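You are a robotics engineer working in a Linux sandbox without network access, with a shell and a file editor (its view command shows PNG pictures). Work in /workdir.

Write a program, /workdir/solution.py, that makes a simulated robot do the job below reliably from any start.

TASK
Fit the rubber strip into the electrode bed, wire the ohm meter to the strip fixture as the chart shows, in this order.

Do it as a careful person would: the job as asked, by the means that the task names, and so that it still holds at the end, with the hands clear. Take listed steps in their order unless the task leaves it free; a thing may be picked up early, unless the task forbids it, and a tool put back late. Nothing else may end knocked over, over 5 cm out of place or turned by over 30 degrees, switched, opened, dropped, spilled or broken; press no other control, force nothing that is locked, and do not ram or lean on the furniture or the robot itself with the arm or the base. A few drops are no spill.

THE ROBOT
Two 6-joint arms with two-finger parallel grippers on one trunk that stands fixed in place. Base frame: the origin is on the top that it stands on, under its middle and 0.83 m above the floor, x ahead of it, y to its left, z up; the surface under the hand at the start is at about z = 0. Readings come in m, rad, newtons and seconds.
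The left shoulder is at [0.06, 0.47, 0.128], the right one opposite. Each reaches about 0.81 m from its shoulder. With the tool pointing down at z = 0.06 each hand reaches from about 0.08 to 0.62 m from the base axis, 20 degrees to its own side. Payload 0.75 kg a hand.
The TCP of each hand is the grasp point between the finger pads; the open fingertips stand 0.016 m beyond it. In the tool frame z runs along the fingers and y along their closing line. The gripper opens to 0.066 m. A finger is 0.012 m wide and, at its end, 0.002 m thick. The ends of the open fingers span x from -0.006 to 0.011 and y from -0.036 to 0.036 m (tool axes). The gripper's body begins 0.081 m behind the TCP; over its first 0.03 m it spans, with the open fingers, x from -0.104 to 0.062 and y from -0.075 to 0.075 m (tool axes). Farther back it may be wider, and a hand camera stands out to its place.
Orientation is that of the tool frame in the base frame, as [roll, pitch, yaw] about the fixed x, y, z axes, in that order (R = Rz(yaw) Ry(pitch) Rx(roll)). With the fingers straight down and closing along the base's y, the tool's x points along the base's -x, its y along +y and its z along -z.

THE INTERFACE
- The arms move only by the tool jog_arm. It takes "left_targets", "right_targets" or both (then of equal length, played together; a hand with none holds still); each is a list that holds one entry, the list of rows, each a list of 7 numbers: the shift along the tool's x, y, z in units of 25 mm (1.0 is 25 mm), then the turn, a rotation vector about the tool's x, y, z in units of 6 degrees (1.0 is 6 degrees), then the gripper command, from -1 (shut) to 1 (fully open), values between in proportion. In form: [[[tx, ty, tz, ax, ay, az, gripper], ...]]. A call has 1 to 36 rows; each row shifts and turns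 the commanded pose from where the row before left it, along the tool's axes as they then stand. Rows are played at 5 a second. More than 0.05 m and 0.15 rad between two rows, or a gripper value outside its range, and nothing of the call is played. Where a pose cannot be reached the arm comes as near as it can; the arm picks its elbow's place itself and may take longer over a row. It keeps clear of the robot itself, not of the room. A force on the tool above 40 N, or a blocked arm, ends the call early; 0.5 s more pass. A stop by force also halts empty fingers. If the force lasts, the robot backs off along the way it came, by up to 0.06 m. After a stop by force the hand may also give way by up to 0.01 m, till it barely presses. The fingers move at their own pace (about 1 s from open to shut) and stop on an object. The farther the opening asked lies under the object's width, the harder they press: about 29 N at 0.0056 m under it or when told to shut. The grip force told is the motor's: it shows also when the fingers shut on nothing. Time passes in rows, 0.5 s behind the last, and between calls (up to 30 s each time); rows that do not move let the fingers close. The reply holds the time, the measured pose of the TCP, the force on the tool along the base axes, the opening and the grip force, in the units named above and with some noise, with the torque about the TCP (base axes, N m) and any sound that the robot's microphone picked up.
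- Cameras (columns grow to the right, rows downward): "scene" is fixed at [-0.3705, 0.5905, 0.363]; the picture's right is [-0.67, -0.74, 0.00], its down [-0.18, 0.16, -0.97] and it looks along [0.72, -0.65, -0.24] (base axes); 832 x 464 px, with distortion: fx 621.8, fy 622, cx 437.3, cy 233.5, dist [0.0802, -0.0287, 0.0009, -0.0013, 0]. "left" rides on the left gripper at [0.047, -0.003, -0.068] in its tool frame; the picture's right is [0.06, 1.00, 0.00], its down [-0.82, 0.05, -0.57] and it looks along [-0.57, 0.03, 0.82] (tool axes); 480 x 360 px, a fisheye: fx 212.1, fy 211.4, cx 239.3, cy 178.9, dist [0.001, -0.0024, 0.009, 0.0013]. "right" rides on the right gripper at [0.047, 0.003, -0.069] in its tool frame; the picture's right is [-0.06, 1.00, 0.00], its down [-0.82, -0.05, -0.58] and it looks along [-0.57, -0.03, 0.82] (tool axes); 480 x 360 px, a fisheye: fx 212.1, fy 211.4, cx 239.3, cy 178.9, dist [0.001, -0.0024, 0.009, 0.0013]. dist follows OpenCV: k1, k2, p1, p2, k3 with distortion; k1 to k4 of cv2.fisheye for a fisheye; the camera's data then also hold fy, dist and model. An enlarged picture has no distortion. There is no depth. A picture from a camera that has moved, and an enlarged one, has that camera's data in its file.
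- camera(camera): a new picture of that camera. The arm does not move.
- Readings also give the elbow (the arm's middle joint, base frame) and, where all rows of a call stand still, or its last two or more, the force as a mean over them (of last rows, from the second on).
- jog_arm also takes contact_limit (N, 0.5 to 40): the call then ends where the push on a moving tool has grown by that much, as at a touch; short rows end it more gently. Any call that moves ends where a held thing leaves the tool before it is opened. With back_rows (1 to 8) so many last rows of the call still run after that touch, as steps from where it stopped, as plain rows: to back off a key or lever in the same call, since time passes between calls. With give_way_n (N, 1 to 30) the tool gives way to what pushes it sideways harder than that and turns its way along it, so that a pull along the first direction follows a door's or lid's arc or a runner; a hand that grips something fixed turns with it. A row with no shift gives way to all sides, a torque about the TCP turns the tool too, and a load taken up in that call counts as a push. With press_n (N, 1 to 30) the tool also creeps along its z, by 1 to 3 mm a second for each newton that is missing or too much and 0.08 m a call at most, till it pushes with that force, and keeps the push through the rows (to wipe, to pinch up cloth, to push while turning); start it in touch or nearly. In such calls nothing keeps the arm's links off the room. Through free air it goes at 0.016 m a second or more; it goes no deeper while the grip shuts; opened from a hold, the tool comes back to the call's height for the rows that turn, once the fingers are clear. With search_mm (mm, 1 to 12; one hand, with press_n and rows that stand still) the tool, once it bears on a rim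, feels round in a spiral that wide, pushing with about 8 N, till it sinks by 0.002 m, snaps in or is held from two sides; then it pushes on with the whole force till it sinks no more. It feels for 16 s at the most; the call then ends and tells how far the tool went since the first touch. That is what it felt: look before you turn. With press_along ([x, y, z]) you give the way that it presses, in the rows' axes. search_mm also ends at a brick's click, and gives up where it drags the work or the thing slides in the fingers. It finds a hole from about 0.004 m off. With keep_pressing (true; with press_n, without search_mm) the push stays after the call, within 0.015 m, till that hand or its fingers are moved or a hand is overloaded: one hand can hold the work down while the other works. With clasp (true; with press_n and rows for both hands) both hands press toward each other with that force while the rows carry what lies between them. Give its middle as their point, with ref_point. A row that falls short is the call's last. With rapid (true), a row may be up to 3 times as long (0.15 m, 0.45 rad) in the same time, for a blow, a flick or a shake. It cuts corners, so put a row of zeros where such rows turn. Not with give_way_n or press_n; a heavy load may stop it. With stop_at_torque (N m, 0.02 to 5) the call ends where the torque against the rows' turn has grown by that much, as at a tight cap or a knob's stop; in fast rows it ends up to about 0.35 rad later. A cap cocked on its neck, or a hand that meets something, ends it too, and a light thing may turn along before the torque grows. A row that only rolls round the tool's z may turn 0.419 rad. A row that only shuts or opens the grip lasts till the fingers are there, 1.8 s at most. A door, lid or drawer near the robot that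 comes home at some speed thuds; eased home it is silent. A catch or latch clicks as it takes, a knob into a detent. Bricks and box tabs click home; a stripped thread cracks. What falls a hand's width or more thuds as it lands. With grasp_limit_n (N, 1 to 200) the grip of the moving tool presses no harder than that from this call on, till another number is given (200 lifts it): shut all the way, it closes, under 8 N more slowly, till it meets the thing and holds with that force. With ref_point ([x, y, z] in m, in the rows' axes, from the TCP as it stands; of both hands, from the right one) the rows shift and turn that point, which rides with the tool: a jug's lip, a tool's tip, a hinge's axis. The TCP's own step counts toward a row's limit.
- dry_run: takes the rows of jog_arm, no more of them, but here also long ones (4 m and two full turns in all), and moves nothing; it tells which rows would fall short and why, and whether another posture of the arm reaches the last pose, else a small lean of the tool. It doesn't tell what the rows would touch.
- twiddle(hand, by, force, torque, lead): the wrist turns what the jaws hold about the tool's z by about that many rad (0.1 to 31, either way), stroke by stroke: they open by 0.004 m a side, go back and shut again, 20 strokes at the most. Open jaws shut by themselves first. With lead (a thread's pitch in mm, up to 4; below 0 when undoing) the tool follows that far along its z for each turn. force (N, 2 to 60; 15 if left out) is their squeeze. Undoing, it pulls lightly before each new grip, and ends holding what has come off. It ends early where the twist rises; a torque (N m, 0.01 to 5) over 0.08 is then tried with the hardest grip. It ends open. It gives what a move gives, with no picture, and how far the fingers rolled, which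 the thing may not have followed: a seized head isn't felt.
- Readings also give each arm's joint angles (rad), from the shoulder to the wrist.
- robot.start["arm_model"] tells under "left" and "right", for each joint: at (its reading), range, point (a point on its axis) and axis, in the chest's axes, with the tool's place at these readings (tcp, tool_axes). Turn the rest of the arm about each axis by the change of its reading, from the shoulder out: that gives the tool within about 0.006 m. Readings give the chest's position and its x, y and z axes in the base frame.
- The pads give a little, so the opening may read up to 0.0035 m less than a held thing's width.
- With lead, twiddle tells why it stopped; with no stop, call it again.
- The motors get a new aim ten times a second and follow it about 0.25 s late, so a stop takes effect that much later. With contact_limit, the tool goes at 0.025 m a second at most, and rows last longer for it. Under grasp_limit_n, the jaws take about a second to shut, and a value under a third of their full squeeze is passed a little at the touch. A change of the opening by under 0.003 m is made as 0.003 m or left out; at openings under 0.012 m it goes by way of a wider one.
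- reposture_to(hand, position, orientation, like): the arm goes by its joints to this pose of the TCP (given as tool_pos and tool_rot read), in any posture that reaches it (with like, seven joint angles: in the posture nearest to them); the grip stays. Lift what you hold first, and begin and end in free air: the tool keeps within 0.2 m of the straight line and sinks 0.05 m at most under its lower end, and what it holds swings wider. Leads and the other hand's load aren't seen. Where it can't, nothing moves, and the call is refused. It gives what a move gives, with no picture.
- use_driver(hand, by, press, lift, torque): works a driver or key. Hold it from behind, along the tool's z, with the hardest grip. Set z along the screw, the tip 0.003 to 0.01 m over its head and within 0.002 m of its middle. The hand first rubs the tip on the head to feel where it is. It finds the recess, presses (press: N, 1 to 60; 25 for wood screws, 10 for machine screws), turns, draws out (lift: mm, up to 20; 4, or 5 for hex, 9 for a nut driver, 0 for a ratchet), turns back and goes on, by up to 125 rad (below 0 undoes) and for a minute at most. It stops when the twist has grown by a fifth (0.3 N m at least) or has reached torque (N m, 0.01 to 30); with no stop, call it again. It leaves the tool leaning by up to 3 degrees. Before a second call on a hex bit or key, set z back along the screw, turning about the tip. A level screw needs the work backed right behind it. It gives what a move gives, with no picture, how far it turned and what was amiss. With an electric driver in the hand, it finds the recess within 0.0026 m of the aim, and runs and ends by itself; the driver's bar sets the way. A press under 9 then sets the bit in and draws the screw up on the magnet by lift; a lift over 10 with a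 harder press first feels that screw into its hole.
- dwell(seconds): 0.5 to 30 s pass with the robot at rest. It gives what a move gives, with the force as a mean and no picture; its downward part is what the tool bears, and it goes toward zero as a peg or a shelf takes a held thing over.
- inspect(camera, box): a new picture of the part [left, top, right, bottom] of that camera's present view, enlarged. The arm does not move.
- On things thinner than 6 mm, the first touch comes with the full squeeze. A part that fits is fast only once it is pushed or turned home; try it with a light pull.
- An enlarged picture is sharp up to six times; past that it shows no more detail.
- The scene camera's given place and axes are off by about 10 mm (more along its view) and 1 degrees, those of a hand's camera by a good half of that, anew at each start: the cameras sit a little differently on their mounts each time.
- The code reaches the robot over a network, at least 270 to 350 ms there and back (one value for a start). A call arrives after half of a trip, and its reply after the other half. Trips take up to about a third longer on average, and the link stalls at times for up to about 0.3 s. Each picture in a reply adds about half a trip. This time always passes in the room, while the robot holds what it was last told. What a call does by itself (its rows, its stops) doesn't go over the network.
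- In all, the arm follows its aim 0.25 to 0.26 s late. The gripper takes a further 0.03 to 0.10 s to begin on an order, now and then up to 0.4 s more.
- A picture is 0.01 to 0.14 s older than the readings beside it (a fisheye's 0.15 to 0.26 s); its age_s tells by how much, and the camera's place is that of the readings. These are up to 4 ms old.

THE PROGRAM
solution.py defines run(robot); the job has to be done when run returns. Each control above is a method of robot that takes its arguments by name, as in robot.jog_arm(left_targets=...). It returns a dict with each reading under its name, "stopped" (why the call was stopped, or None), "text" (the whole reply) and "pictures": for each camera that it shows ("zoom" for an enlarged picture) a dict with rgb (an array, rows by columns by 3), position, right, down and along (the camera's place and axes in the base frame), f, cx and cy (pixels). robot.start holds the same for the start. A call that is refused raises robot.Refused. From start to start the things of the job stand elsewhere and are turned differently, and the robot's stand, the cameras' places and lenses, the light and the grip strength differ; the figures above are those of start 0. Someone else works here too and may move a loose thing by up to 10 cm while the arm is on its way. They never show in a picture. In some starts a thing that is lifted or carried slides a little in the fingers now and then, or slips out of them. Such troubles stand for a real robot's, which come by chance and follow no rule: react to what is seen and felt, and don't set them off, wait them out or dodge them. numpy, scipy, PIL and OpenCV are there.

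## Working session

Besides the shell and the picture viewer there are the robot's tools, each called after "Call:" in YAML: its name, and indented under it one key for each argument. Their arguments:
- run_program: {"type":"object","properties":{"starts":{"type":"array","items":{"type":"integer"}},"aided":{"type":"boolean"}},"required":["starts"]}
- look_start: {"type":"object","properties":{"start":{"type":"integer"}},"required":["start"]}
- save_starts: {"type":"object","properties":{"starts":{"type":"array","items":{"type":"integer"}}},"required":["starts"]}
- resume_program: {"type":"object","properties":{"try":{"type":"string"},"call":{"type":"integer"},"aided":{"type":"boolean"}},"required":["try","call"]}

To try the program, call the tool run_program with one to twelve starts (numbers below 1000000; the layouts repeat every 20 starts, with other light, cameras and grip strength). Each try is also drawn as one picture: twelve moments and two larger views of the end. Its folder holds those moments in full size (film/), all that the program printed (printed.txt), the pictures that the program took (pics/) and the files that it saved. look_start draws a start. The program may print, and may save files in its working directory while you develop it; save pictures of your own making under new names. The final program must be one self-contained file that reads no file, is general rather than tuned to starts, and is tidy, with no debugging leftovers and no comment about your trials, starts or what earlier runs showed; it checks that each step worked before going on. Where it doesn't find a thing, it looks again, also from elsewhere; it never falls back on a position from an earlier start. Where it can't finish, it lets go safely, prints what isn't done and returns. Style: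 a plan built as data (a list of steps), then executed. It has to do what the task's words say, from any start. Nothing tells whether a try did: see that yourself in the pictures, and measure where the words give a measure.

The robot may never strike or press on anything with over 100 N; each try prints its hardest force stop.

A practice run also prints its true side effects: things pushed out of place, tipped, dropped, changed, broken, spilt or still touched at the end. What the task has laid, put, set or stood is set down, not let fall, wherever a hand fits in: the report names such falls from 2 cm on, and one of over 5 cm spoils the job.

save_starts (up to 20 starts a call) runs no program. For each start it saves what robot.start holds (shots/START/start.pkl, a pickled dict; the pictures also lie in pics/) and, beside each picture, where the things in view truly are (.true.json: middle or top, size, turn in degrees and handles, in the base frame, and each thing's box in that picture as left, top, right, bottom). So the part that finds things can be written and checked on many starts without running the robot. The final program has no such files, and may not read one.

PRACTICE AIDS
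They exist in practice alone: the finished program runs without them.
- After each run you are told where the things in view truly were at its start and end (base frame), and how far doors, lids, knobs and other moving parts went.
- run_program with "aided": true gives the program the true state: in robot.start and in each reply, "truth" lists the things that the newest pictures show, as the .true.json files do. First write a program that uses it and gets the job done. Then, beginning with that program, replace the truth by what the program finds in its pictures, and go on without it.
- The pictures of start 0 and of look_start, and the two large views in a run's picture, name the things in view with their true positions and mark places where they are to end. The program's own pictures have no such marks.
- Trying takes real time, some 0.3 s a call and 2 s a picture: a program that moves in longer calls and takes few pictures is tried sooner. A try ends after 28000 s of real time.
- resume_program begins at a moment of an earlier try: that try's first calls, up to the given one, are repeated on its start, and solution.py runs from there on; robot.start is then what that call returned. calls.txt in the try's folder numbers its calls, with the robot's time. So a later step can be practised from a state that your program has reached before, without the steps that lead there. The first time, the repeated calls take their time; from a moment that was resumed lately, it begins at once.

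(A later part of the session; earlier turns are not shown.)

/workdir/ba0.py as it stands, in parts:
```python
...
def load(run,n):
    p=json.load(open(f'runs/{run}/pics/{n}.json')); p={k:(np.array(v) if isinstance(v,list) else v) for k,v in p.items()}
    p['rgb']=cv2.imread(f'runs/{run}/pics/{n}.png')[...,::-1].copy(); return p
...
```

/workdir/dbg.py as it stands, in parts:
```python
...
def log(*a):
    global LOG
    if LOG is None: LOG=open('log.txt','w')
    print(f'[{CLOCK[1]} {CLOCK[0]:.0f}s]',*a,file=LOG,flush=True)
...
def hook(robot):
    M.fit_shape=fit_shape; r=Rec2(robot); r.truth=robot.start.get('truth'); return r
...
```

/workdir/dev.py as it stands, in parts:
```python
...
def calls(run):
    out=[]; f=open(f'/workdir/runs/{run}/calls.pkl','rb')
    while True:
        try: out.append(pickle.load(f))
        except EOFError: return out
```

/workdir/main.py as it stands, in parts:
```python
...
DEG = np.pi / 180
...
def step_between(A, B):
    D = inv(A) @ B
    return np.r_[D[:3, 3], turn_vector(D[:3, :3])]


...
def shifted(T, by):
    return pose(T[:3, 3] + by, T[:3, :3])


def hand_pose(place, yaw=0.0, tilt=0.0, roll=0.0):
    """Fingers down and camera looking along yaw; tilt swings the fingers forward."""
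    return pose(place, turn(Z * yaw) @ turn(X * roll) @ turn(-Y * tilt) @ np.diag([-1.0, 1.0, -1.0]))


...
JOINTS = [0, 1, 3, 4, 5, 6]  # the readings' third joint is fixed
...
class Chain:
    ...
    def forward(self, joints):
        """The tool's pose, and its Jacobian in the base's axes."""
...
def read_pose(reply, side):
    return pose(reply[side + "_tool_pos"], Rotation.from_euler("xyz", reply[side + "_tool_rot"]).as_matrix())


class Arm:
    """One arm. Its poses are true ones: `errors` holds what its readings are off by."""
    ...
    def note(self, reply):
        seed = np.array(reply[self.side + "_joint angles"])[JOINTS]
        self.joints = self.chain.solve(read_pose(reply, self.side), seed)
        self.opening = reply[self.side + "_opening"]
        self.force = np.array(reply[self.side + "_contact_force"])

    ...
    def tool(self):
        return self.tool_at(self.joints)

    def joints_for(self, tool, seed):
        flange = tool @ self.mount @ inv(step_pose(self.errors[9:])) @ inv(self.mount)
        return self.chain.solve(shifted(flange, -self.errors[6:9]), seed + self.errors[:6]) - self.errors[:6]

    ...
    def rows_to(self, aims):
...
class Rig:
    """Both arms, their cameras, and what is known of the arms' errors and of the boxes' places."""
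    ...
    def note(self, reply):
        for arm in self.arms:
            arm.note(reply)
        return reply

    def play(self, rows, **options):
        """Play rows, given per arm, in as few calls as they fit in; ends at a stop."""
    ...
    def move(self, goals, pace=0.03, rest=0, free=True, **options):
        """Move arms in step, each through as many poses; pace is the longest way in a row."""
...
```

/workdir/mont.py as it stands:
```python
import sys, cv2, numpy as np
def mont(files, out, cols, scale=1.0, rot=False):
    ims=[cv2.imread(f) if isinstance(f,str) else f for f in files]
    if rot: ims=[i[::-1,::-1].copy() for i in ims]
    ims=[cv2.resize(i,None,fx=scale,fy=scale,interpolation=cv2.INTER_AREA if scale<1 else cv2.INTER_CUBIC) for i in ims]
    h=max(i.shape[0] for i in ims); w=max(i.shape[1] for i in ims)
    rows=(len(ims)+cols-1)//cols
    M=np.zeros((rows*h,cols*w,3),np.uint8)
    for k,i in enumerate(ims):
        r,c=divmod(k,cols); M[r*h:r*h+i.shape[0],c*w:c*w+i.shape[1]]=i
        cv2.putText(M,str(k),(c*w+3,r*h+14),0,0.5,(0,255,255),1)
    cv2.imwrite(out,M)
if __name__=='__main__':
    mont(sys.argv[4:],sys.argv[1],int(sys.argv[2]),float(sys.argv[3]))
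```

```bash
cd /workdir && wc -l main.py p*_*.py; tail -n +17 runs/008_start3/log.txt | cut -c1-260 | head -64
```

```text
  907 main.py
   89 p1_geom.py
  162 p2_vision.py
  102 p3_shapes.py
  105 p4_things.py
  301 p5_arm.py
  148 p6_job.py
 1814 total
[13 21s]   fit 17 box_shape share 0.95 n 266 d [-0.12 -0.05  0.75] [-0.14  0.03  0.31] sd [0.19 0.14 0.29] [0.26 0.16 0.15]
[14 21s]   fit 18 box_shape share 0.99 n 369 d [-0.14 -0.52  0.35] [-0.19 -0.14 -0.18] sd [0.15 0.09 0.19] [0.15 0.16 0.1 ]
[16 25s]   fit 19 box_shape share 0.97 n 279 d [-0.61 -0.77  0.61] [-0.01  0.01 -0.24] sd [0.19 0.11 0.2 ] [0.17 0.17 0.15]
[17 25s]   fit 20 box_shape share 0.94 n 385 d [-0.36 -0.45  0.14] [ 0.01 -0.    0.11] sd [0.16 0.08 0.14] [0.12 0.16 0.11]
[19 29s]   fit 21 box_shape share 0.91 n 231 d [-6.49 -3.15 -0.99] [ 0.35 -0.08 -0.16] sd [0.29 0.4  0.18] [0.08 0.13 0.13]
[20 29s]   fit 22 box_shape share 0.99 n 194 d [-0.23  3.74 -2.17] [0.02 0.25 0.18] sd [0.26 0.47 0.22] [0.09 0.14 0.11]
[23 33s] yellow plug for SENSE + [(array([258.5, 234.5]), 90), (array([266., 191.]), -72), (array([251. , 204.5]), -120), (array([270.5, 210.5]), -48)]
[23 33s] yellow plug for B [(array([ 230. , -271.5]), -96), (array([ 242., -228.]), 66), (array([ 225.5, -238.5]), 114), (array([ 243.5, -247.5]), 48)]
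[23 33s] black plug for FORCE - [(array([227. , 234.5]), 90), (array([234.5, 192.5]), -72), (array([279.5, 278. ]), 102), (array([285.5, 168.5]), -78)]
[23 33s] black plug for D [(array([ 201.5, -270. ]), -90), (array([ 336.5, -154.5]), 102), (array([ 335. , -187.5]), -102), (array([ 195.5, -226.5]), 108)]
[23 33s] green plug for GUARD [(array([195.5, 236. ]), 90), (array([195.5, 201.5]), -90)]
[23 33s] green plug for E [(array([ 170. , -265.5]), -90), (array([ 170. , -229.5]), 90)]
[25 40s]   fit 23 plug_shape share 1.00 n 120 d [-5.95 -0.94 -0.22] [-0.21  0.77 -3.1 ] sd [0.28 0.09 0.28] [0.77 1.13 0.16]
[26 40s]   fit 24 plug_shape share 1.00 n 122 d [-5.11 -1.17 -0.45] [-0.22  0.2  -3.65] sd [0.2  0.08 0.24] [0.69 1.14 0.15]
[32 50s]   fit 25 plug_shape share 1.00 n 56 d [1.62 0.21 1.71] [-8.61 -0.85 -0.12] sd [0.41 0.07 0.23] [0.79 0.95 0.14]
[33 50s]   fit 26 plug_shape share 1.00 n 57 d [-0.45 -0.15  0.19] [ 0.93  0.86 -1.65] sd [0.36 0.07 0.19] [0.73 0.89 0.13]
[35 56s]   fit 27 plug_shape share 1.00 n 57 d [ 0.29  0.12 -0.19] [-0.33 -0.49  0.44] sd [0.43 0.08 0.25] [0.83 0.97 0.15]
[35 56s]   fit 28 socket_shape share 1.00 n 80 d [0.97 1.25 1.28] [-0.06  0.11 -0.07] sd [0.51 0.15 0.3 ] [0.28 0.27 0.28]
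[36 56s]   fit 29 plug_shape share 1.00 n 57 d [ 0.11 -0.07 -0.14] [-0.01 -0.36 -0.16] sd [0.4  0.08 0.22] [0.83 1.02 0.16]
[36 56s]   fit 30 socket_shape share 1.00 n 80 d [0.74 0.13 0.67] [ 0.04  0.05 -0.06] sd [0.47 0.15 0.28] [0.27 0.27 0.27]
[37 59s] align [-2.87 -1.53 -0.26] [-3.65  2.78  1.95]
[38 60s] align [-2.67  0.87  0.96] [-3.13  3.86  2.4 ]
[39 62s] align [-2.95 -0.08 -0.76] [-2.45  0.85 -0.78]
[40 63s] align [-2.22 -1.69  2.21] [-2.57 -1.26 -2.32]
[41 64s] align [-3.32  1.52 -1.28] [-2.41 -1.56 -0.94]
[44 67s] yellow left 3 tip [-0.4   0.6  -2.28] F [-4.2  3.7 -0.3] dq [ -8.95  10.58 -10.73   0.31  -5.41  -4.  ] tau [-0.2  -0.72 -2.32 -0.39 -1.07  0.05]
[44 67s] yellow right 3 tip [-0.03  1.21  1.27] F [-2.2 -7.1 -0.6] dq [ -6.57  13.37  -1.86  -0.61  -0.19 -10.4 ] tau [ 0.35 -0.75 -2.14 -0.24 -1.28  0.  ]
[45 68s] yellow left 9 tip [-0.18 -1.1  -3.48] F [-12.8   5.9   3.6] dq [-26.09  13.37 -16.91 -13.96  -8.    -7.63] tau [-1.73 -0.07 -3.73 -1.19 -1.75  0.01]
[45 68s] yellow right 9 tip [0.36 1.7  0.9 ] F [ -7.3 -13.1   1.3] dq [-16.82  16.05  -7.36 -11.1  -11.35 -13.27] tau [-0.72 -0.42 -3.7  -0.81 -2.73 -0.09]
[48 70s] yellow left 14 tip [-0.07 -2.28 -5.21] F [-17.4   8.6   4.4] dq [-39.35  13.77 -22.26 -18.76  -9.17 -13.26] tau [-2.17 -0.2  -5.32 -1.62 -2.46 -0.07]
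[48 70s] yellow right 14 tip [-0.19  4.5  -0.19] F [-6.7 -9.   0. ] dq [-26.56  15.58  -9.08 -14.52  -8.99  -5.88] tau [-1.26 -1.04 -3.17 -0.97 -2.16 -0.05]
[49 72s] yellow left 18 tip [ 0.41 -3.09 -7.17] F [-21.9   9.4   5.3] dq [-48.6   10.04 -23.26 -24.51 -12.37 -22.81] tau [-3.05 -0.19 -6.27 -2.16 -2.77 -0.12]
[49 72s] yellow right 18 tip [-0.1   6.36 -0.35] F [ -9.9 -11.6   2.5] dq [-33.81  14.66  -7.22 -16.64 -10.69 -11.39] tau [-2.28  0.14 -3.22 -1.21 -2.63 -0.11]
[52 75s] yellow left 21 tip [ 0.62 -2.99 -8.76] F [-25.2  10.1   5.3] dq [-54.7    8.89 -26.61 -27.9  -14.5  -25.38] tau [-3.64 -0.51 -7.3  -2.55 -3.16 -0.13]
[52 75s] yellow right 21 tip [-0.2   7.43 -0.64] F [-10.6 -13.4   0.9] dq [-39.94  14.78  -8.47 -16.34 -10.53 -19.47] tau [-2.24 -0.83 -4.2  -1.44 -2.98 -0.14]
[53 76s] yellow left 24 tip [ 0.83 -3.4  -9.96] F [-25.2   9.8   3.6] dq [-60.85   8.64 -29.28 -32.54 -16.51 -24.7 ] tau [-3.7  -1.06 -7.71 -2.65 -3.19 -0.13]
[53 76s] yellow right 24 tip [-0.22  8.78 -1.09] F [-11.5 -13.2   1.4] dq [-45.18  14.75  -9.32 -18.21  -9.77 -21.08] tau [-2.74 -0.49 -3.98 -1.57 -2.88 -0.17]
[54 78s] yellow left 27 tip [  0.93  -3.67 -10.65] F [-28.2   9.9   3.5] dq [-65.94  11.55 -33.64 -38.65 -17.73 -18.6 ] tau [-4.38 -1.3  -8.45 -2.98 -3.42 -0.12]
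[54 78s] yellow right 27 tip [-0.25  9.45 -1.17] F [-11.9 -13.9   0.8] dq [-49.78  17.14 -12.89 -20.97  -9.28 -20.92] tau [-2.8  -0.88 -4.38 -1.67 -3.04 -0.16]
[55 79s] yellow left 30 tip [  1.34  -3.91 -10.95] F [-27.8   9.7   2.6] dq [-65.14   9.61 -32.62 -38.38 -16.28 -20.18] tau [-4.34 -1.62 -8.62 -3.01 -3.43 -0.1 ]
[55 79s] yellow right 30 tip [-0.15 10.28 -1.7 ] F [-13.  -14.6   2.1] dq [-55.11  17.31 -14.74 -21.38  -9.38 -25.35] tau [-3.19 -0.31 -4.3  -1.72 -3.25 -0.16]
[57 79s] [{'name': 'yellow plug', 'centre': [0.274, 0.238, 0.023], 'size': [0.012, 0.012, 0.058], 'yaw': -90.0, 'tilt': 96, 'foot_top_z': [0.014, 0.032]}, {'name': 'yellow plug', 'centre': [0.274, 0.029, 0.031], 'size': [0.012, 0.012, 0.058], 'yaw': 92.0, 'til
[64 92s]   fit 31 plug_shape share 1.00 n 120 d [-0.94  4.72 -2.35] [-0.63 -3.48  2.89] sd [0.27 0.09 0.3 ] [0.79 1.24 0.17]
[65 92s]   fit 32 plug_shape share 0.99 n 122 d [ 2.33 -2.39 -0.61] [ 2.11 -0.03 -3.42] sd [0.38 0.05 0.34] [0.71 1.5  0.15]
[71 101s]   fit 33 plug_shape share 1.00 n 57 d [-0.49  0.21  2.24] [-4.46  3.11 -0.31] sd [0.35 0.09 0.21] [0.81 0.85 0.17]
[72 101s]   fit 34 plug_shape share 1.00 n 58 d [-0.12 -0.36  0.11] [-2.29  0.46 -0.94] sd [0.33 0.07 0.18] [0.75 0.85 0.14]
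[74 107s]   fit 35 plug_shape share 1.00 n 59 d [0.1  0.13 0.11] [ 0.   -0.7   0.41] sd [0.38 0.09 0.23] [0.86 1.07 0.17]
[74 107s]   fit 36 socket_shape share 1.00 n 80 d [0.56 0.81 0.24] [-0.12  0.05  0.04] sd [0.52 0.15 0.4 ] [0.27 0.27 0.27]
[75 107s]   fit 37 plug_shape share 0.90 n 54 d [0.2  0.   0.02] [-0.17 -0.89 -0.17] sd [0.4  0.1  0.22] [0.93 1.12 0.2 ]
[75 107s]   fit 38 socket_shape share 1.00 n 80 d [ 0.55 -0.01  0.59] [-0.03  0.05  0.  ] sd [0.47 0.15 0.28] [0.27 0.27 0.27]
[76 110s] align [-4.02 -3.69  2.74] [-3.68  3.79  1.45]
[77 111s] align [-2.6  -0.7   0.45] [-2.29  3.59  3.26]
[78 112s] align [-2.07 -0.23  0.42] [-2.31  2.56  2.5 ]
[79 114s] align [-2.17 -0.18  0.32] [-2.64  1.16  1.21]
[80 115s] align [-2.27 -0.05  0.12] [-3.8   1.06  0.57]
[83 117s] black left 3 tip [ 0.87 -0.19 -1.91] F [-3.9  4.4  0. ] dq [-4.02  9.97 -7.44 -2.77  2.07  1.34] tau [-0.4  -0.47 -2.04 -0.4  -0.95  0.03]
[83 117s] black right 3 tip [1.83 0.73 0.44] F [-2.8 -2.   1.8] dq [ -4.06  15.91 -10.72  -4.97   2.56   0.44] tau [-0.67  0.45 -0.56 -0.39 -0.61 -0.02]
[84 119s] black left 9 tip [ 0.64 -2.17 -3.56] F [-7.5  2.9  0.8] dq [-22.45   6.31  -8.27 -11.01  -4.59 -12.03] tau [-1.77 -0.33 -2.   -0.98 -0.92 -0.05]
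[84 119s] black right 9 tip [ 4.36 -0.06 -0.09] F [-3.8 -6.9  1.4] dq [-11.59  17.69 -15.72   7.16   6.47 -10.69] tau [-0.14  0.19 -1.96 -0.33 -1.28 -0.03]
[87 121s] black left 14 tip [ 0.66 -3.47 -3.41] F [-9.4  3.1 -2.3] dq [-33.51 -13.2  -12.53 -16.18 -11.04  -8.6 ] tau [-2.39 -1.67 -3.23 -1.42 -1.07 -0.01]
[87 121s] black right 14 tip [ 4.73  0.2  -0.33] F [-6.4 -9.4  4.3] dq [-19.98  20.31 -19.5    3.64   2.94 -17.92] tau [-0.62  1.24 -2.23 -0.48 -1.92 -0.08]
[88 123s] black left 18 tip [ 1.01 -5.42 -3.75] F [-15.4   9.    4.2] dq [-42.    11.35 -13.14 -21.34 -10.12 -18.85] tau [-3.12  0.44 -4.09 -1.86 -2.1  -0.16]
[88 123s] black right 18 tip [ 6.41  0.59 -0.32] F [-9.1 -9.3  5.7] dq [-23.84  18.09 -13.73  -6.98 -14.97 -24.74] tau [-1.55  1.6  -2.32 -0.87 -2.28 -0.2 ]
[91 125s] black left 21 tip [ 1.08 -5.87 -4.19] F [-17.2  10.9   4.9] dq [-49.7   11.64 -14.93 -21.28 -13.33 -26.63] tau [-3.31  0.46 -4.83 -2.   -2.56 -0.16]
```

```bash
cd /workdir && ls runs/008_start3/sh/*.jpg | xargs -n1 basename | tr '\n' ' '; python3 -c "
from mont import mont; import glob
mont(sorted(glob.glob('runs/008_start3/sh/*.jpg'))[:20],'v/a.png',5,0.7)
"
```

```text
022_survey.jpg 023_survey.jpg 042_aligned.jpg 043_aligned.jpg 046_in.jpg 047_in.jpg 050_in.jpg 051_in.jpg 056_in.jpg 057_in.jpg 061_left.jpg 062_left.jpg 081_aligned.jpg 082_aligned.jpg 085_in.jpg 086_in.jpg 089_in.jpg 090_in.jpg 095_in.jpg 096_in.jpg 100_left.jpg 101_left.jpg 
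```

View /workdir/v/a.png

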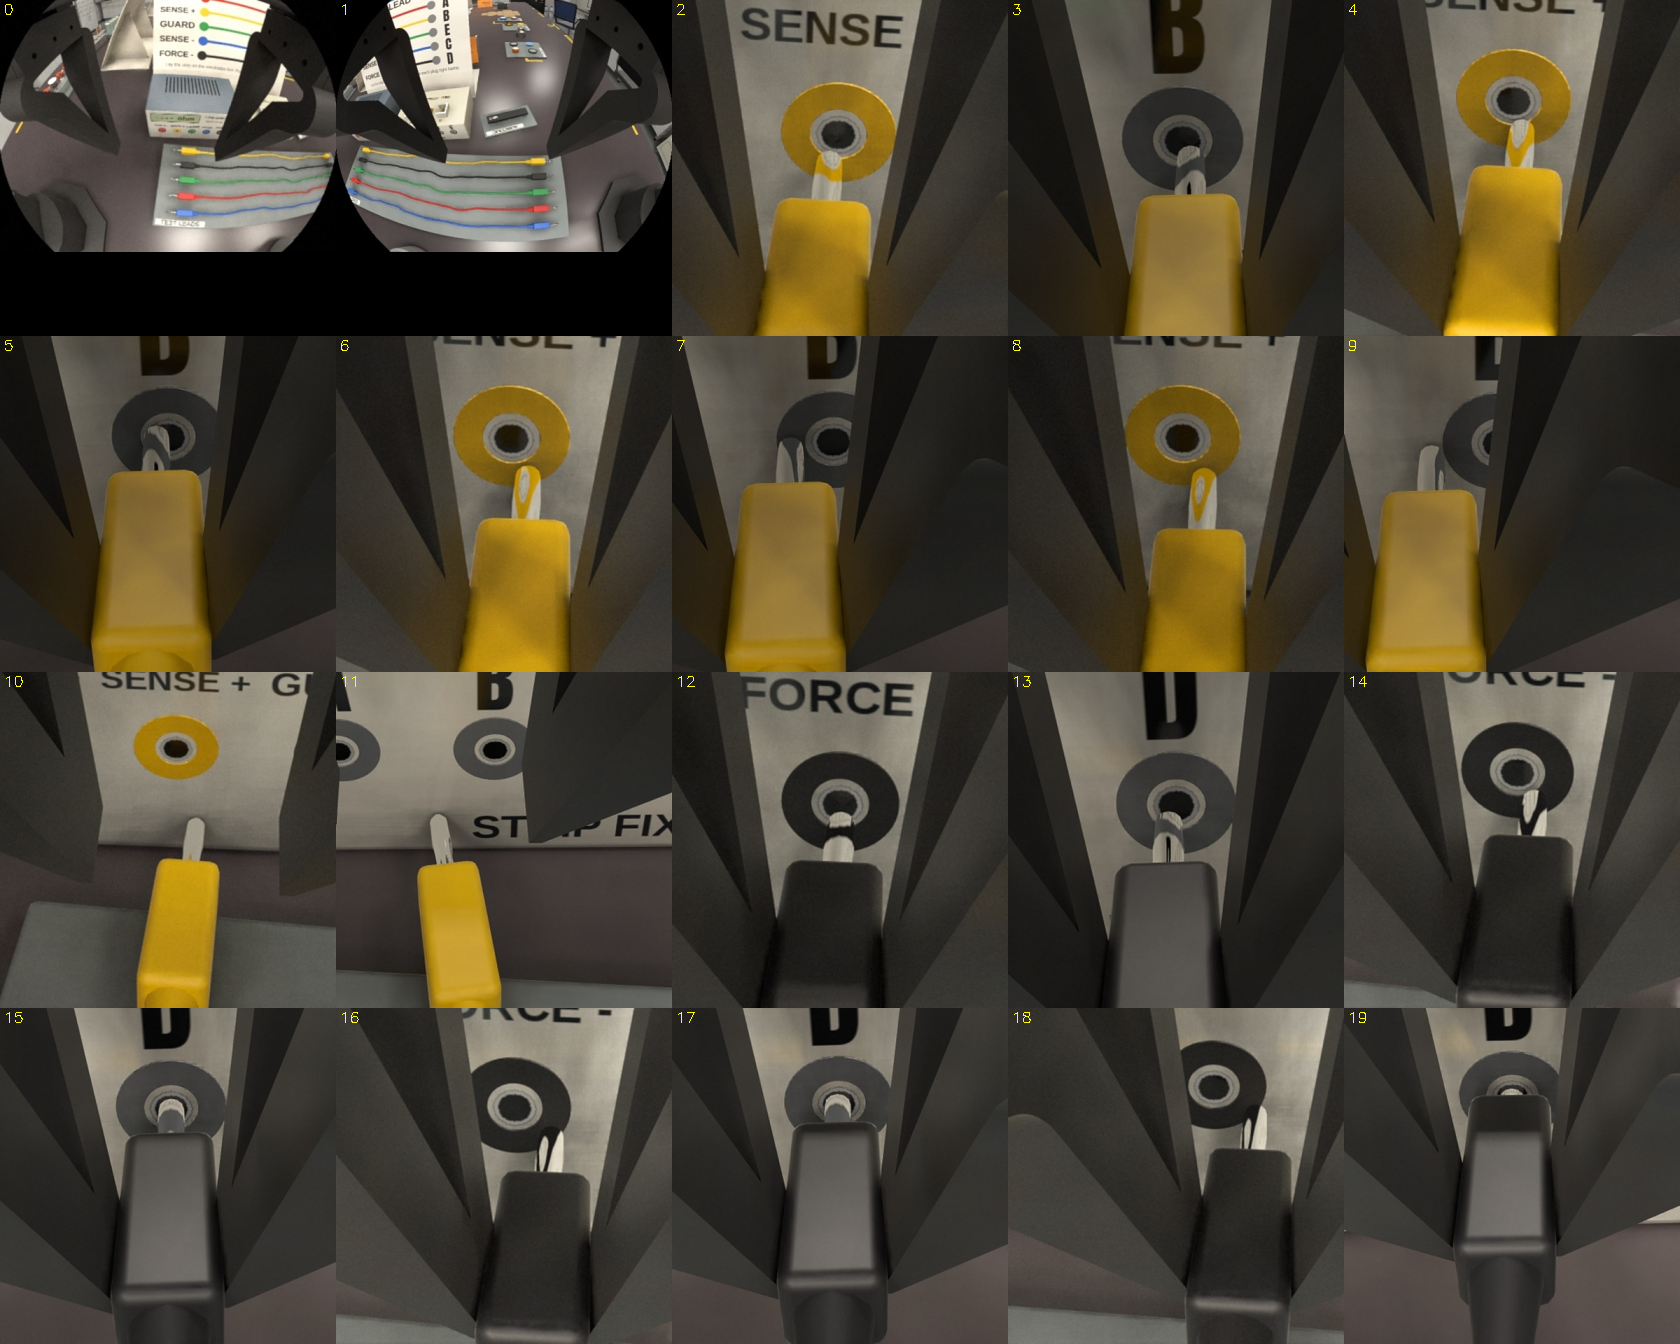

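```bash
cd /workdir && tail -n +17 runs/008_start3/log.txt | cut -c1-330 | tail -n +65 | grep -v left; grep -E "right|align|!" runs/008_start0/log.txt | cut -c1-220; cat runs/008_start3/calls.txt | sed -n 35,46p | cut -c1-200
```

```text
[91 125s] black right 21 tip [ 6.7   0.87 -0.47] F [-11.6 -14.8   6.7] dq [-28.65  20.52 -17.71 -13.51 -14.67 -27.06] tau [-1.44  1.66 -3.91 -1.03 -3.34 -0.19]
[92 127s] black right 24 tip [ 7.    1.15 -0.9 ] F [-13.4 -16.5   6.9] dq [-33.83  22.61 -22.54 -13.58 -13.29 -30.89] tau [-1.75  1.63 -4.51 -1.33 -3.69 -0.29]
[93 128s] black right 27 tip [12.17  1.03 -1.3 ] F [-10.5 -13.4   4.2] dq [-28.09  22.19 -22.91 -15.38  -9.53 -13.55] tau [-1.32  0.7  -4.01 -1.09 -2.92 -0.13]
[94 130s] black right 30 tip [12.27  1.03 -1.22] F [-12.8 -17.4   6.7] dq [-34.27  24.36 -26.28 -14.29 -12.14 -22.18] tau [-1.34  1.49 -4.78 -1.18 -3.82 -0.17]
[96 130s] [{'name': 'black plug', 'centre': [0.279, 0.137, 0.028], 'size': [0.012, 0.012, 0.058], 'yaw': -92.0, 'tilt': 89, 'foot_top_z': [0.021, 0.035]}, {'name': 'black plug', 'centre': [0.286, -0.044, 0.031], 'size': [0.012, 0.012, 0.058], 'yaw': 90.0, 'tilt': 91, 'foot_top_z': [0.025, 0.038]}]
[37 58s] align [-3.87 -0.47 -0.43] [-4.74  0.38 -1.24]
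[38 59s] align [-2.44 -0.32  1.4 ] [-3.82  1.31 -0.43]
[39 61s] align [-3.27  1.33 -0.74] [-2.65 -0.43 -0.04]
[40 62s] align [-4.44 -0.32 -0.36] [-2.56 -0.63  0.16]
[41 63s] align [-3.34 -0.72  0.67] [-4.1  -0.55 -0.48]
[44 66s] yellow right 3 tip [0.57 1.7  0.91] F [-5.4 -7.   1.2] dq [-7.62 15.02 -8.08 -4.16 -0.68 -5.39] tau [-0.52 -0.2  -2.37 -0.55 -1.69 -0.09]
[45 67s] yellow right 9 tip [0.65 1.6  0.1 ] F [ -8.5 -10.9   2.1] dq [-15.1   17.24 -10.3   -6.28  -1.34 -12.19] tau [-1.02  0.08 -3.36 -0.78 -2.34 -0.07]
[48 70s] yellow right 14 tip [ 0.6   2.39 -0.17] F [-12.7 -14.5   3.5] dq [-25.2   18.56 -12.9  -16.38 -14.7  -23.8 ] tau [-1.73  0.24 -4.58 -1.38 -3.41 -0.29]
[49 71s] yellow right 18 tip [ 0.9   3.07 -0.96] F [-15.2 -17.1   6.7] dq [-32.96  19.5  -17.52 -14.49 -14.76 -33.19] tau [-2.22  1.65 -4.58 -1.35 -3.92 -0.27]
[52 73s] yellow right 21 tip [ 1.24  3.68 -2.94] F [-14.3 -16.7   3.7] dq [-38.19  15.33 -16.42 -15.12 -18.36 -38.64] tau [-1.84  0.05 -5.36 -1.43 -3.97 -0.32]
[53 75s] yellow right 24 tip [ 1.27  4.36 -4.08] F [-16.9 -18.2   4. ] dq [-42.55  15.61 -19.48 -19.05 -17.26 -43.34] tau [-2.67  0.03 -5.96 -1.83 -4.3  -0.33]
[54 76s] yellow right 27 tip [ 1.63  5.16 -4.85] F [-17.8 -20.3   3.8] dq [-47.14  16.07 -22.35 -20.46 -16.49 -45.74] tau [-2.51 -0.29 -6.72 -1.87 -4.77 -0.36]
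[55 78s] yellow right 30 tip [ 2.67  5.87 -6.64] F [-17.5 -19.1   1.2] dq [-50.6   12.77 -22.02 -21.67 -17.92 -44.5 ] tau [-2.72 -1.52 -7.1  -2.06 -4.51 -0.33]
35 56.6 s inspect
36 57.3 s inspect
37 59.1 s jog_arm
38 60.3 s jog_arm
39 61.6 s jog_arm
40 62.9 s jog_arm
41 64.1 s jog_arm
42 64.4 s inspect
43 64.9 s inspect
44 66.6 s jog_arm
45 68.0 s jog_arm
46 68.4 s inspect
```

```bash
cd /workdir && cat > solution.py <<'EOF'
import sys; sys.path.insert(0,'/workdir')
from dbg import *
from main import *
def run(robot):
    robot=hook(robot); rig=Rig(robot); L,R=rig.arms
    G={L:hand_pose([.26,.15,.075],0,20*DEG),R:hand_pose([.26,-.08,.075],0,20*DEG)}
    rig.move({a:[shifted(g,[-.02,0,.1]),g] for a,g in G.items()},rest=2)
    rng=np.random.default_rng(0); out=[]
    def dither(a,q,amps,rep):
        return [q+a.slack+(-1)**k*A*a.LAG for k,A in enumerate(amps) for _ in range(rep)]+[q+a.slack]
    def oneway(a,q,n):
        d=np.sign(a.joints_for(shifted(G[a],X*.005),a.joints)-a.joints_for(G[a],a.joints))
        return [q+a.slack+d*a.LAG*s for s in [-1,-2.5,-2.5,*np.linspace(-1.5,1,n),1]]
    S={'d1':lambda a,q:dither(a,q,np.linspace(3,.6,11),1),'d2':lambda a,q:dither(a,q,np.linspace(1.8,.6,7),2),'one':lambda a,q:oneway(a,q,4)}
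    for name,f in S.items():
        for k in range(5):
            g={a:shifted(T,rng.normal(size=3)*.003) for a,T in G.items()}
            for i in range(3):
                q={a:a.joints_for(T,a.joints) for a,T in g.items()}
                rig.play({a:a.rows_to(f(a,q[a])) for a in g})
                log(name,k,i,*[(a.tool[:3,3]-T[:3,3])*1000 for a,T in g.items()],*[(a.joints-q[a])*1000 for a in g])
                for a in g: a.slack=a.slack+(q[a]-a.joints)*(1 if k==0 else .7); out.append((name,k,i,a.side,(a.tool[:3,3]-g[a][:3,3])*1000,(a.joints-q[a])*1000))
    # slow triangle in every joint: shape of the hysteresis
    q={a:a.joints.copy() for a in G}
    for s in [*np.arange(0,2.6,.5),*np.arange(2,-2.6,-.25),*np.arange(-2,.1,.5)]:
        rig.play({a:a.rows_to([q[a]+a.slack+s*a.LAG]) for a in G})
        log('tri',s,*[(a.joints-q[a])/a.LAG for a in G])
    for k in range(3):
        rig.note(robot.dwell(seconds=1)); log('dwell',*[(a.joints-q[a])/a.LAG for a in G])
    pickle.dump(out,open('out.pkl','wb'))
EOF
```

```text
(no output)
```

Call:
run_program:
  starts: [0,3]

```text
start 0: the program ran to its end; ended at 185 s after 79 calls; force stops 0; side effects: none; picture: runs/009_start0/film.png
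truly, at the start (base frame, m): rubber strip middle [0.389, -0.297, 0.019], turned -96.0 degrees; electrode bed top [0.387, -0.06, 0.067], turned -90.0 degrees; blue lead middle [0.146, 0.066, 0.011]; blue plug middle [0.165, 0.304, 0.014], turned -5.0 degrees; blue plug middle [0.127, -0.172, 0.014], turned -5.0 degrees; red lead middle [0.178, 0.064, 0.011]; red plug middle [0.197, 0.302, 0.014], turned -5.0 degrees; red plug middle [0.159, -0.175, 0.014], turned -5.0 degrees; green lead middle [0.21, 0.061, 0.011]; green plug middle [0.228, 0.299, 0.014], turned -5.0 degrees; green plug middle [0.191, -0.177, 0.014], turned -5.0 degrees; black lead middle [0.242, 0.059, 0.011]; black plug middle [0.26, 0.297, 0.014], turned -5.0 degrees; black plug middle [0.223, -0.18, 0.014], turned -5.0 degrees; yellow lead middle [0.273, 0.056, 0.011]; yellow plug middle [0.292, 0.294, 0.014], turned -5.0 degrees
truly, at the end (base frame, m): rubber strip middle [0.389, -0.297, 0.019], turned -96.0 degrees; electrode bed top [0.387, -0.06, 0.067], turned -90.0 degrees; blue lead middle [0.146, 0.066, 0.011]; blue plug middle [0.165, 0.304, 0.014], turned -5.0 degrees; blue plug middle [0.127, -0.172, 0.014], turned -5.0 degrees; red lead middle [0.178, 0.064, 0.011]; red plug middle [0.197, 0.302, 0.014], turned -5.0 degrees; red plug middle [0.159, -0.175, 0.014], turned -5.0 degrees; green lead middle [0.21, 0.061, 0.011]; green plug middle [0.228, 0.299, 0.014], turned -5.0 degrees; green plug middle [0.191, -0.177, 0.014], turned -5.0 degrees; black lead middle [0.242, 0.059, 0.011]; black plug middle [0.26, 0.297, 0.014], turned -5.0 degrees; black plug middle [0.223, -0.18, 0.014], turned -5.0 degrees; yellow lead middle [0.273, 0.056, 0.011]; yellow plug middle [0.292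, 0.294, 0.014], turned -5.0 degrees

start 3: the program ran to its end; ended at 185 s after 79 calls; force stops 0; side effects: none; picture: runs/009_start3/film.png
truly, at the start (base frame, m): rubber strip middle [0.354, -0.198, 0.019], turned -76.0 degrees; electrode bed top [0.338, -0.012, 0.067], turned -90.0 degrees; blue lead middle [0.12, -0.01, 0.011]; blue plug middle [0.135, 0.229, 0.014], turned -4.0 degrees; blue plug middle [0.105, -0.248, 0.014], turned -4.0 degrees; red lead middle [0.152, -0.012, 0.011]; red plug middle [0.167, 0.227, 0.014], turned -4.0 degrees; red plug middle [0.137, -0.25, 0.014], turned -4.0 degrees; green lead middle [0.184, -0.014, 0.011]; green plug middle [0.199, 0.225, 0.014], turned -4.0 degrees; green plug middle [0.169, -0.253, 0.014], turned -4.0 degrees; black lead middle [0.216, -0.016, 0.011]; black plug middle [0.231, 0.223, 0.014], turned -4.0 degrees; black plug middle [0.201, -0.255, 0.014], turned -4.0 degrees; yellow lead middle [0.248, -0.018, 0.011]; yellow plug middle [0.263, 0.22, 0.014], turned -4.0 degrees
truly, at the end (base frame, m): rubber strip middle [0.354, -0.198, 0.019], turned -76.0 degrees; electrode bed top [0.338, -0.012, 0.067], turned -90.0 degrees; blue lead middle [0.12, -0.01, 0.011]; blue plug middle [0.135, 0.229, 0.014], turned -4.0 degrees; blue plug middle [0.105, -0.248, 0.014], turned -4.0 degrees; red lead middle [0.152, -0.012, 0.011]; red plug middle [0.167, 0.227, 0.014], turned -4.0 degrees; red plug middle [0.137, -0.25, 0.014], turned -4.0 degrees; green lead middle [0.184, -0.014, 0.011]; green plug middle [0.199, 0.225, 0.014], turned -4.0 degrees; green plug middle [0.169, -0.253, 0.014], turned -4.0 degrees; black lead middle [0.216, -0.016, 0.011]; black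 plug middle [0.231, 0.223, 0.014], turned -4.0 degrees; black plug middle [0.201, -0.255, 0.014], turned -4.0 degrees; yellow lead middle [0.248, -0.018, 0.011]; yellow plug middle [0.263, 0.22, 0.014], turned -4.0 degrees
```

```bash
cd /workdir && python3 - <<'EOF'
import pickle,numpy as np
np.set_printoptions(precision=2,suppress=True,linewidth=200)
for s in (0,3):
    o=pickle.load(open(f'runs/009_start{s}/out.pkl','rb'))
    for name in('d1','d2','one'):
        for side in('left','right'):
            e=np.array([np.r_[r[4],r[5]] for r in o if r[0]==name and r[1]>0 and r[3]==side]); print(s,name,side,'rms',np.sqrt((e**2).mean(0)),'max',np.abs(e[:,:3]).max(0))
EOF
grep -E "tri|dwell" runs/009_start3/log.txt | cut -c1-140
```

```text
0 d1 left rms [0.46 0.57 0.49 0.67 1.59 1.34 2.39 1.09 3.1 ] max [0.87 1.04 0.96]
0 d1 right rms [0.54 0.57 0.66 1.3  2.1  1.63 1.19 2.22 2.  ] max [0.8  0.97 1.68]
0 d2 left rms [0.68 0.55 0.4  1.29 1.08 2.02 2.63 2.45 3.3 ] max [1.14 0.95 0.79]
0 d2 right rms [0.42 0.47 0.83 1.1  1.84 1.45 1.99 3.15 2.61] max [0.72 0.85 1.63]
0 one left rms [0.62 0.71 0.44 2.9  1.85 3.1  5.53 3.5  3.86] max [1.11 1.26 0.8 ]
0 one right rms [0.4  0.73 0.96 1.66 2.54 3.46 3.77 4.07 3.61] max [0.69 1.74 2.37]
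3 d1 left rms [0.59 1.11 1.69 1.87 3.22 3.27 2.32 3.93 5.3 ] max [0.99 2.16 2.46]
3 d1 right rms [0.84 1.02 1.29 2.47 2.66 3.17 2.43 2.62 3.04] max [1.5  1.9  2.72]
3 d2 left rms [0.84 0.45 0.78 2.05 2.58 2.07 2.55 2.62 5.36] max [2.16 0.79 1.59]
3 d2 right rms [0.78 1.18 0.76 1.63 2.95 4.76 2.58 4.02 2.52] max [1.51 2.03 1.53]
3 one left rms [0.56 0.85 0.58 1.51 2.44 4.19 3.36 5.22 2.62] max [1.15 1.99 1.1 ]
3 one right rms [0.56 0.81 0.83 1.35 2.05 2.15 2.99 3.05 3.02] max [1.04 1.28 1.95]
[47 148s] tri 0.0 [-0.12 -0.   -0.07  0.04 -0.03 -0.79] [-0.01  0.05 -0.6   0.55  0.92 -2.64]
[48 150s] tri 0.5 [ 1.09  0.07 -0.24 -0.5   0.31  2.15] [-0.12  0.05 -0.65  0.57  0.98 -2.83]
[49 151s] tri 1.0 [ 0.76  0.12  0.28 -0.28 -0.    1.99] [ 0.15 -0.05 -0.34  1.26  0.78 -1.86]
[50 152s] tri 1.5 [ 0.53  0.63  0.9   1.65  1.21 -2.51] [-0.01  0.34  0.02  1.6   1.38 -2.9 ]
[51 153s] tri 2.0 [0.77 0.86 1.45 1.42 1.   0.87] [-0.05  0.81  0.54  1.58  1.8  -2.5 ]
[52 154s] tri 2.5 [1.05 1.47 1.8  1.43 1.86 1.56] [1.94 1.57 1.16 1.52 2.51 3.87]
[53 155s] tri 2.0 [1.42 1.59 1.57 1.82 2.77 3.23] [2.52 1.74 1.04 1.92 3.88 2.56]
[54 156s] tri 1.75 [0.83 1.52 1.71 1.91 2.13 2.05] [2.51 1.72 1.03 2.   3.55 2.97]
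[55 157s] tri 1.5 [ 0.92  1.52  1.66  1.88  2.15 -1.18] [2.19 1.63 1.1  1.89 2.78 0.74]
[56 158s] tri 1.25 [1.4  1.54 1.61 1.38 2.14 0.04] [ 2.2   1.68  0.87  1.87  3.1  -1.23]
[57 159s] tri 1.0 [1.06 1.54 1.48 0.31 1.5  2.2 ] [ 0.82  1.66  0.7   2.06  2.31 -2.  ]
[58 160s] tri 0.75 [1.03 1.56 1.26 0.36 1.7  1.95] [ 0.68  1.59  0.54  1.72  2.2  -2.89]
[59 162s] tri 0.5 [ 0.33  1.39  1.29  0.45  1.7  -3.87] [ 0.17  1.32  0.53  0.83  2.05 -2.25]
[60 163s] tri 0.25 [-0.03  0.83  1.34  0.01  0.54 -2.62] [ 0.22  1.3   0.32  0.9   2.29 -2.97]
[61 164s] tri 0.0 [ 0.1   0.86  0.82  0.19  0.89 -3.16] [-0.71  0.89  0.11  0.52  1.76 -2.44]
[62 165s] tri -0.25 [ 0.18  0.23  1.05 -0.76 -0.39 -1.2 ] [-1.25  0.78 -0.1   0.59  0.88 -3.9 ]
[63 166s] tri -0.5 [ 0.16  0.23  0.76 -0.68  0.14 -0.63] [-1.05  0.33 -0.42 -0.19  0.46 -1.98]
[64 167s] tri -0.75 [-0.19 -0.22  0.39 -0.99 -1.46 -2.16] [-1.1   0.32 -0.71 -0.09  0.7  -1.97]
[65 168s] tri -1.0 [ 0.75 -0.41 -0.11 -1.44 -0.33 -0.47] [-1.2  -0.18 -1.44 -0.31 -0.46 -3.41]
[66 169s] tri -1.25 [-1.65 -0.45 -1.05 -0.99  0.26 -4.3 ] [-1.06 -0.35 -1.5  -0.51  0.57 -3.42]
[67 170s] tri -1.5 [-1.98 -0.84 -0.75 -1.86 -0.46 -1.92] [-1.17 -0.4  -2.15 -0.23  0.92 -5.01]
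[68 171s] tri -1.75 [-1.51 -1.31 -1.64 -2.   -1.19 -2.09] [-1.92 -1.02 -2.05 -0.85 -0.7  -5.55]
[69 172s] tri -2.0 [-1.97 -1.43 -1.92 -1.88 -0.08 -3.18] [-1.72 -1.07 -2.08 -1.29 -0.59 -4.93]
[70 173s] tri -2.25 [-1.94 -1.64 -1.83 -1.85 -0.63 -3.44] [-1.44 -1.41 -1.98 -2.25 -0.23 -3.15]
[71 174s] tri -2.5 [-1.72 -1.62 -2.05 -2.25 -0.63 -3.85] [-1.43 -1.62 -2.53 -1.89  0.17 -2.66]
[72 175s] tri -2.0 [-1.77 -1.84 -1.88 -2.48 -1.33 -3.85] [-1.46 -1.61 -2.52 -2.18 -1.19 -2.32]
[73 176s] tri -1.5 [-2.15 -1.89 -1.92 -1.19 -1.07 -5.17] [-1.66 -1.67 -2.46 -2.15 -1.14 -2.6 ]
[74 177s] tri -1.0 [-1.73 -1.84 -1.04 -1.96 -1.27 -1.37] [-1.56 -1.67 -2.52 -1.31 -0.3  -3.12]
[75 178s] tri -0.5 [-1.48 -1.83 -0.72 -1.38 -1.36 -0.74] [-1.7  -1.56 -2.43 -0.8   0.12 -3.56]
[76 180s] tri 0.0 [-1.29 -1.22 -0.69 -1.45 -0.56 -1.09] [-1.45 -1.2  -1.81 -0.98  0.41 -3.21]
[77 181s] dwell [-1.17 -1.2  -0.49 -1.07 -0.52 -1.31] [-1.49 -1.24 -1.33 -1.07 -0.09 -2.79]
[78 183s] dwell [-0.58 -1.24 -0.17 -1.21 -0.41 -1.37] [-1.61 -1.15 -1.46 -0.69  0.38 -3.3 ]
[79 185s] dwell [-0.55 -1.25  0.07 -1.28 -0.68 -1.05] [-1.08 -1.15 -1.28 -0.1   0.52 -2.42]
```

```bash
cd /workdir && python3 - <<'EOF'
import dev,numpy as np
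from main import *
np.set_printoptions(precision=1,suppress=True,linewidth=200)
C=dev.calls('009_start3'); a=Arm(C[0][2],'left'); q0=None
for n,k,r in C[47:]:
    a.note(r); q=np.array(r['left_joint angles'])[JOINTS]
    if q0 is None: q0=q; p0=np.array(r['left_tool_pos'])
    F=a.chain.forward(q)[0]; P=read_pose(r,'left')
    print(n[:3],(q-q0)*1000,'ik-q',(a.joints-q)*1000,'pos',(P[:3,3]-p0)*1000,'pos-fk',(P[:3,3]-F[:3,3])*1000,'rot-fk',step_between(F,P)[3:]*1000)
print(r['left_tool_pos'],r['left_tool_rot'],r['left_joint angles'],r['left_elbow'])
EOF
```

```text
jog [0. 0. 0. 0. 0. 0.] ik-q [-0.1 -2.1  0.5 -1.   0.2  0.8] pos [0. 0. 0.] pos-fk [0.1 0.1 0.7] rot-fk [ 1.  -1.3 -0.8]
jog [ 1.  0.  0. -4.  0.  7.] ik-q [ 1.3 -1.3 -0.4  0.3  1.6 -0.3] pos [-0.3 -0.4  0.1] pos-fk [-0.4 -0.2  0.6] rot-fk [ 0.5 -0.2  0.8]
jog [ 1.  0.  2. -4.  0.  7.] ik-q [ 0.7 -0.6  0.5  1.4  0.3 -0.6] pos [-0.6  0.4 -1. ] pos-fk [-0.5  0.   0. ] rot-fk [0.3 1.1 0.4]
jog [ 1.  6.  6.  7.  5. -2.] ik-q [ 0.2 -0.6 -0.2  0.1  0.2 -0.6] pos [-2.6  2.6 -4.7] pos-fk [-0.1 -0.1  0.3] rot-fk [ 0.6 -0.2  0.5]
jog [ 1. 10.  7.  7.  5.  3.] ik-q [ 0.7 -1.8  1.9 -1.1 -0.7  1.1] pos [-3.   3.5 -6.5] pos-fk [-0.2  0.3  0.2] rot-fk [ 0.7 -0.9  0.2]
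jog [ 1. 17. 11.  7.  8.  5.] ik-q [ 1.3 -1.4 -0.2 -1.  -0.2  0.5] pos [-3.7  5.1 -9.7] pos-fk [-0.2 -0.4  0.6] rot-fk [ 1.9 -1.5  0.8]
jog [ 1. 17. 11.  9. 10.  7.] ik-q [ 2.   0.  -1.4 -1.1  1.4  1.9] pos [ -4.2   5.3 -10. ] pos-fk [-0.3 -0.6  0.4] rot-fk [ 0.4 -1.2  0.2]
jog [ 1. 17. 11.  7.  8.  8.] ik-q [ 0.8 -0.8 -0.7  1.4  0.9 -1.5] pos [-3.9  5.2 -9.9] pos-fk [-0.4 -0.3  0.4] rot-fk [1.  0.6 1. ]
jog [ 1. 17. 11.  7.  8.  1.] ik-q [ 1.  -0.9 -1.   1.2  0.9 -1. ] pos [-3.9  5.1 -9.8] pos-fk [-0.4 -0.4  0.5] rot-fk [1.2 0.4 0.6]
jog [ 1. 17.  9.  7.  8.  1.] ik-q [ 2.  -0.6  0.8 -1.3  0.9  1.5] pos [-3.8  4.9 -9.7] pos-fk [-0.5  0.   0.1] rot-fk [-0.5 -0.9  1.2]
jog [ 1. 15.  9.  0.  5.  7.] ik-q [ 1.3  1.4  0.   0.4  1.3 -0.2] pos [-2.6  4.4 -9.2] pos-fk [-0.5  0.1 -0.5] rot-fk [-2.   1.   1.6]
jog [ 1. 15.  9.  0.  5.  7.] ik-q [ 1.2  1.6 -1.1  0.6  2.1 -0.7] pos [-2.5  4.2 -9. ] pos-fk [-0.4 -0.1 -0.3] rot-fk [-2.   1.   1.6]
jog [ 0. 15.  9.  2.  5. -6.] ik-q [ 0.8 -0.5 -1.  -0.9  2.1  0.7] pos [-2.1  4.4 -8.3] pos-fk [-0.  -0.1  0.5] rot-fk [-0.7 -1.   0.2]
jog [ 0.  8.  9. -2.  1. -4.] ik-q [ 0.1 -0.2 -0.7  0.9  1.5  1.2] pos [-1.3  3.4 -5.8] pos-fk [-0.1  0.   0.2] rot-fk [-0.5  0.6 -1.9]
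jog [ 0.  8.  7. -2.  1. -4.] ik-q [ 0.4  0.2 -1.6  1.8  2.9  0.1] pos [-1.2  2.7 -5.2] pos-fk [-0.3 -0.   0.3] rot-fk [-1.3  1.3 -1.2]
jog [ 0.  1.  6. -5. -2.  0.] ik-q [ 0.5 -0.4  0.7  0.   0.8 -0. ] pos [-0.4  1.8 -2.5] pos-fk [-0.3  0.3 -0.1] rot-fk [-0.8  0.3  0.6]
jog [ 0.  1.  6. -5. -2.  0.] ik-q [ 0.5 -0.4 -0.9  0.4  2.9  1.1] pos [-0.3  1.7 -2.1] pos-fk [-0.2  0.2  0.3] rot-fk [-1.5  0.3 -1.3]
jog [ 0. -4.  4. -7. -5.  0.] ik-q [-0.2 -0.8 -1.   0.9 -0.5 -1.9] pos [ 0.7 -0.3  0.6] pos-fk [ 0.1 -0.4  0.5] rot-fk [ 2.  -0.   0.6]
jog [ 0. -6.  0. -7. -2.  0.] ik-q [ 1.7 -1.1  0.3 -1.4  1.   1.5] pos [ 0.7 -0.7  2.3] pos-fk [-0.4 -0.   0.4] rot-fk [ 0.1 -1.2  0.7]
jog [-4. -7. -5. -7.  0. -6.] ik-q [ 0.9 -0.6  0.1  0.9  1.4 -0.2] pos [ 2.5 -1.   3.8] pos-fk [-0.4  0.1  0.1] rot-fk [-0.6  0.7  0.4]
jog [ -4. -11.  -5.  -9.   0.  -2.] ik-q [ 0.2 -1.2  1.8 -1.5 -1.5  0.6] pos [ 3.3 -1.   5.3] pos-fk [-0.   0.2  0. ] rot-fk [ 0.8 -1.2  0.7]
jog [ -4. -18.  -7. -12.  -7.  -2.] ik-q [ 1.1  0.1 -1.1  0.8  2.6  0.2] pos [ 3.9 -3.5  8.9] pos-fk [-0.4 -0.1  0.2] rot-fk [-1.2  0.7  0. ]
jog [ -4. -20.  -8. -11.  -2.  -6.] ik-q [ 0.2  0.7 -1.6  0.4  2.   2. ] pos [ 4.2 -3.   9.8] pos-fk [ 0.  -0.1  0.2] rot-fk [-1.   0.3 -2.4]
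jog [ -4. -21.  -8. -12.  -4.  -6.] ik-q [ 0.3 -0.8 -1.2  1.5  1.8  1.5] pos [ 4.2 -3.4 10.6] pos-fk [-0.2 -0.1  0.5] rot-fk [ 0.2  0.8 -2.8]
jog [ -4. -21. -10. -14.  -4.  -6.] ik-q [ 0.7 -0.6 -0.4  1.6  1.8  0.7] pos [ 4.5 -3.8 11. ] pos-fk [-0.5  0.   0.2] rot-fk [-0.5  1.2 -1.3]
jog [ -4. -23. -10. -14.  -5.  -6.] ik-q [ 0.6 -1.2  0.6  0.4  0.   0.7] pos [ 4.7 -4.1 11.8] pos-fk [-0.3 -0.   0.3] rot-fk [ 0.8  0.1 -0.6]
jog [ -4. -25. -10.  -7.  -5.  -7.] ik-q [-0.1  0.2  0.3 -0.1  1.1 -0.9] pos [ 4.  -4.  11.7] pos-fk [-0.   0.4 -0.2] rot-fk [-1.6  0.3  1.1]
jog [ -4. -25.  -5. -11.  -5.   0.] ik-q [ 0.7  0.8  0.2  0.   0.2 -0.3] pos [ 3.7 -2.7 10.3] pos-fk [-0.3 -0.  -0.4] rot-fk [-0.8  0.5  1.3]
jog [ -4. -23.  -5.  -7.  -5.  -2.] ik-q [ 1.2 -1.1  1.9 -1.1 -0.1  2.9] pos [ 2.9 -2.4  9.6] pos-fk [-0.5  0.3 -0.1] rot-fk [-0.3 -0.5 -0.9]
jog [ -2. -16.  -3.  -7.  -2.  -2.] ik-q [-0.4 -0.8  0.1 -1.4  0.1  2.2] pos [ 2.6 -1.5  6.8] pos-fk [0.3 0.1 0.3] rot-fk [ 0.2 -1.4 -2. ]
dwe [ -2. -16.  -1.  -7.  -2.   0.] ik-q [-0.2 -0.6 -0.8  0.4  0.3 -0.2] pos [ 2.1 -1.2  6.3] pos-fk [ 0.1 -0.2  0.4] rot-fk [ 0.9 -0.1 -0.6]
dwe [ -2. -16.  -1.  -7.  -2.   0.] ik-q [ 1.  -1.   1.  -0.2  0.7 -0.3] pos [ 1.6 -0.8  6. ] pos-fk [-0.4  0.2  0.1] rot-fk [-0.3 -0.1  1.4]
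dwe [ -2. -16.   0.  -7.  -2.   0.] ik-q [ 1.1 -1.1  1.3 -0.6 -0.4  0.3] pos [ 1.5 -0.6  5.7] pos-fk [-0.4  0.1  0.1] rot-fk [ 0.5 -0.5  1.1]
[0.2573, 0.1519, 0.0832] [-3.131, 0.358, 3.141] [1.187, 0.077, 0.0, 2.026, -0.41, 0.932, 1.414] [0.091, 0.3941, 0.423]
```

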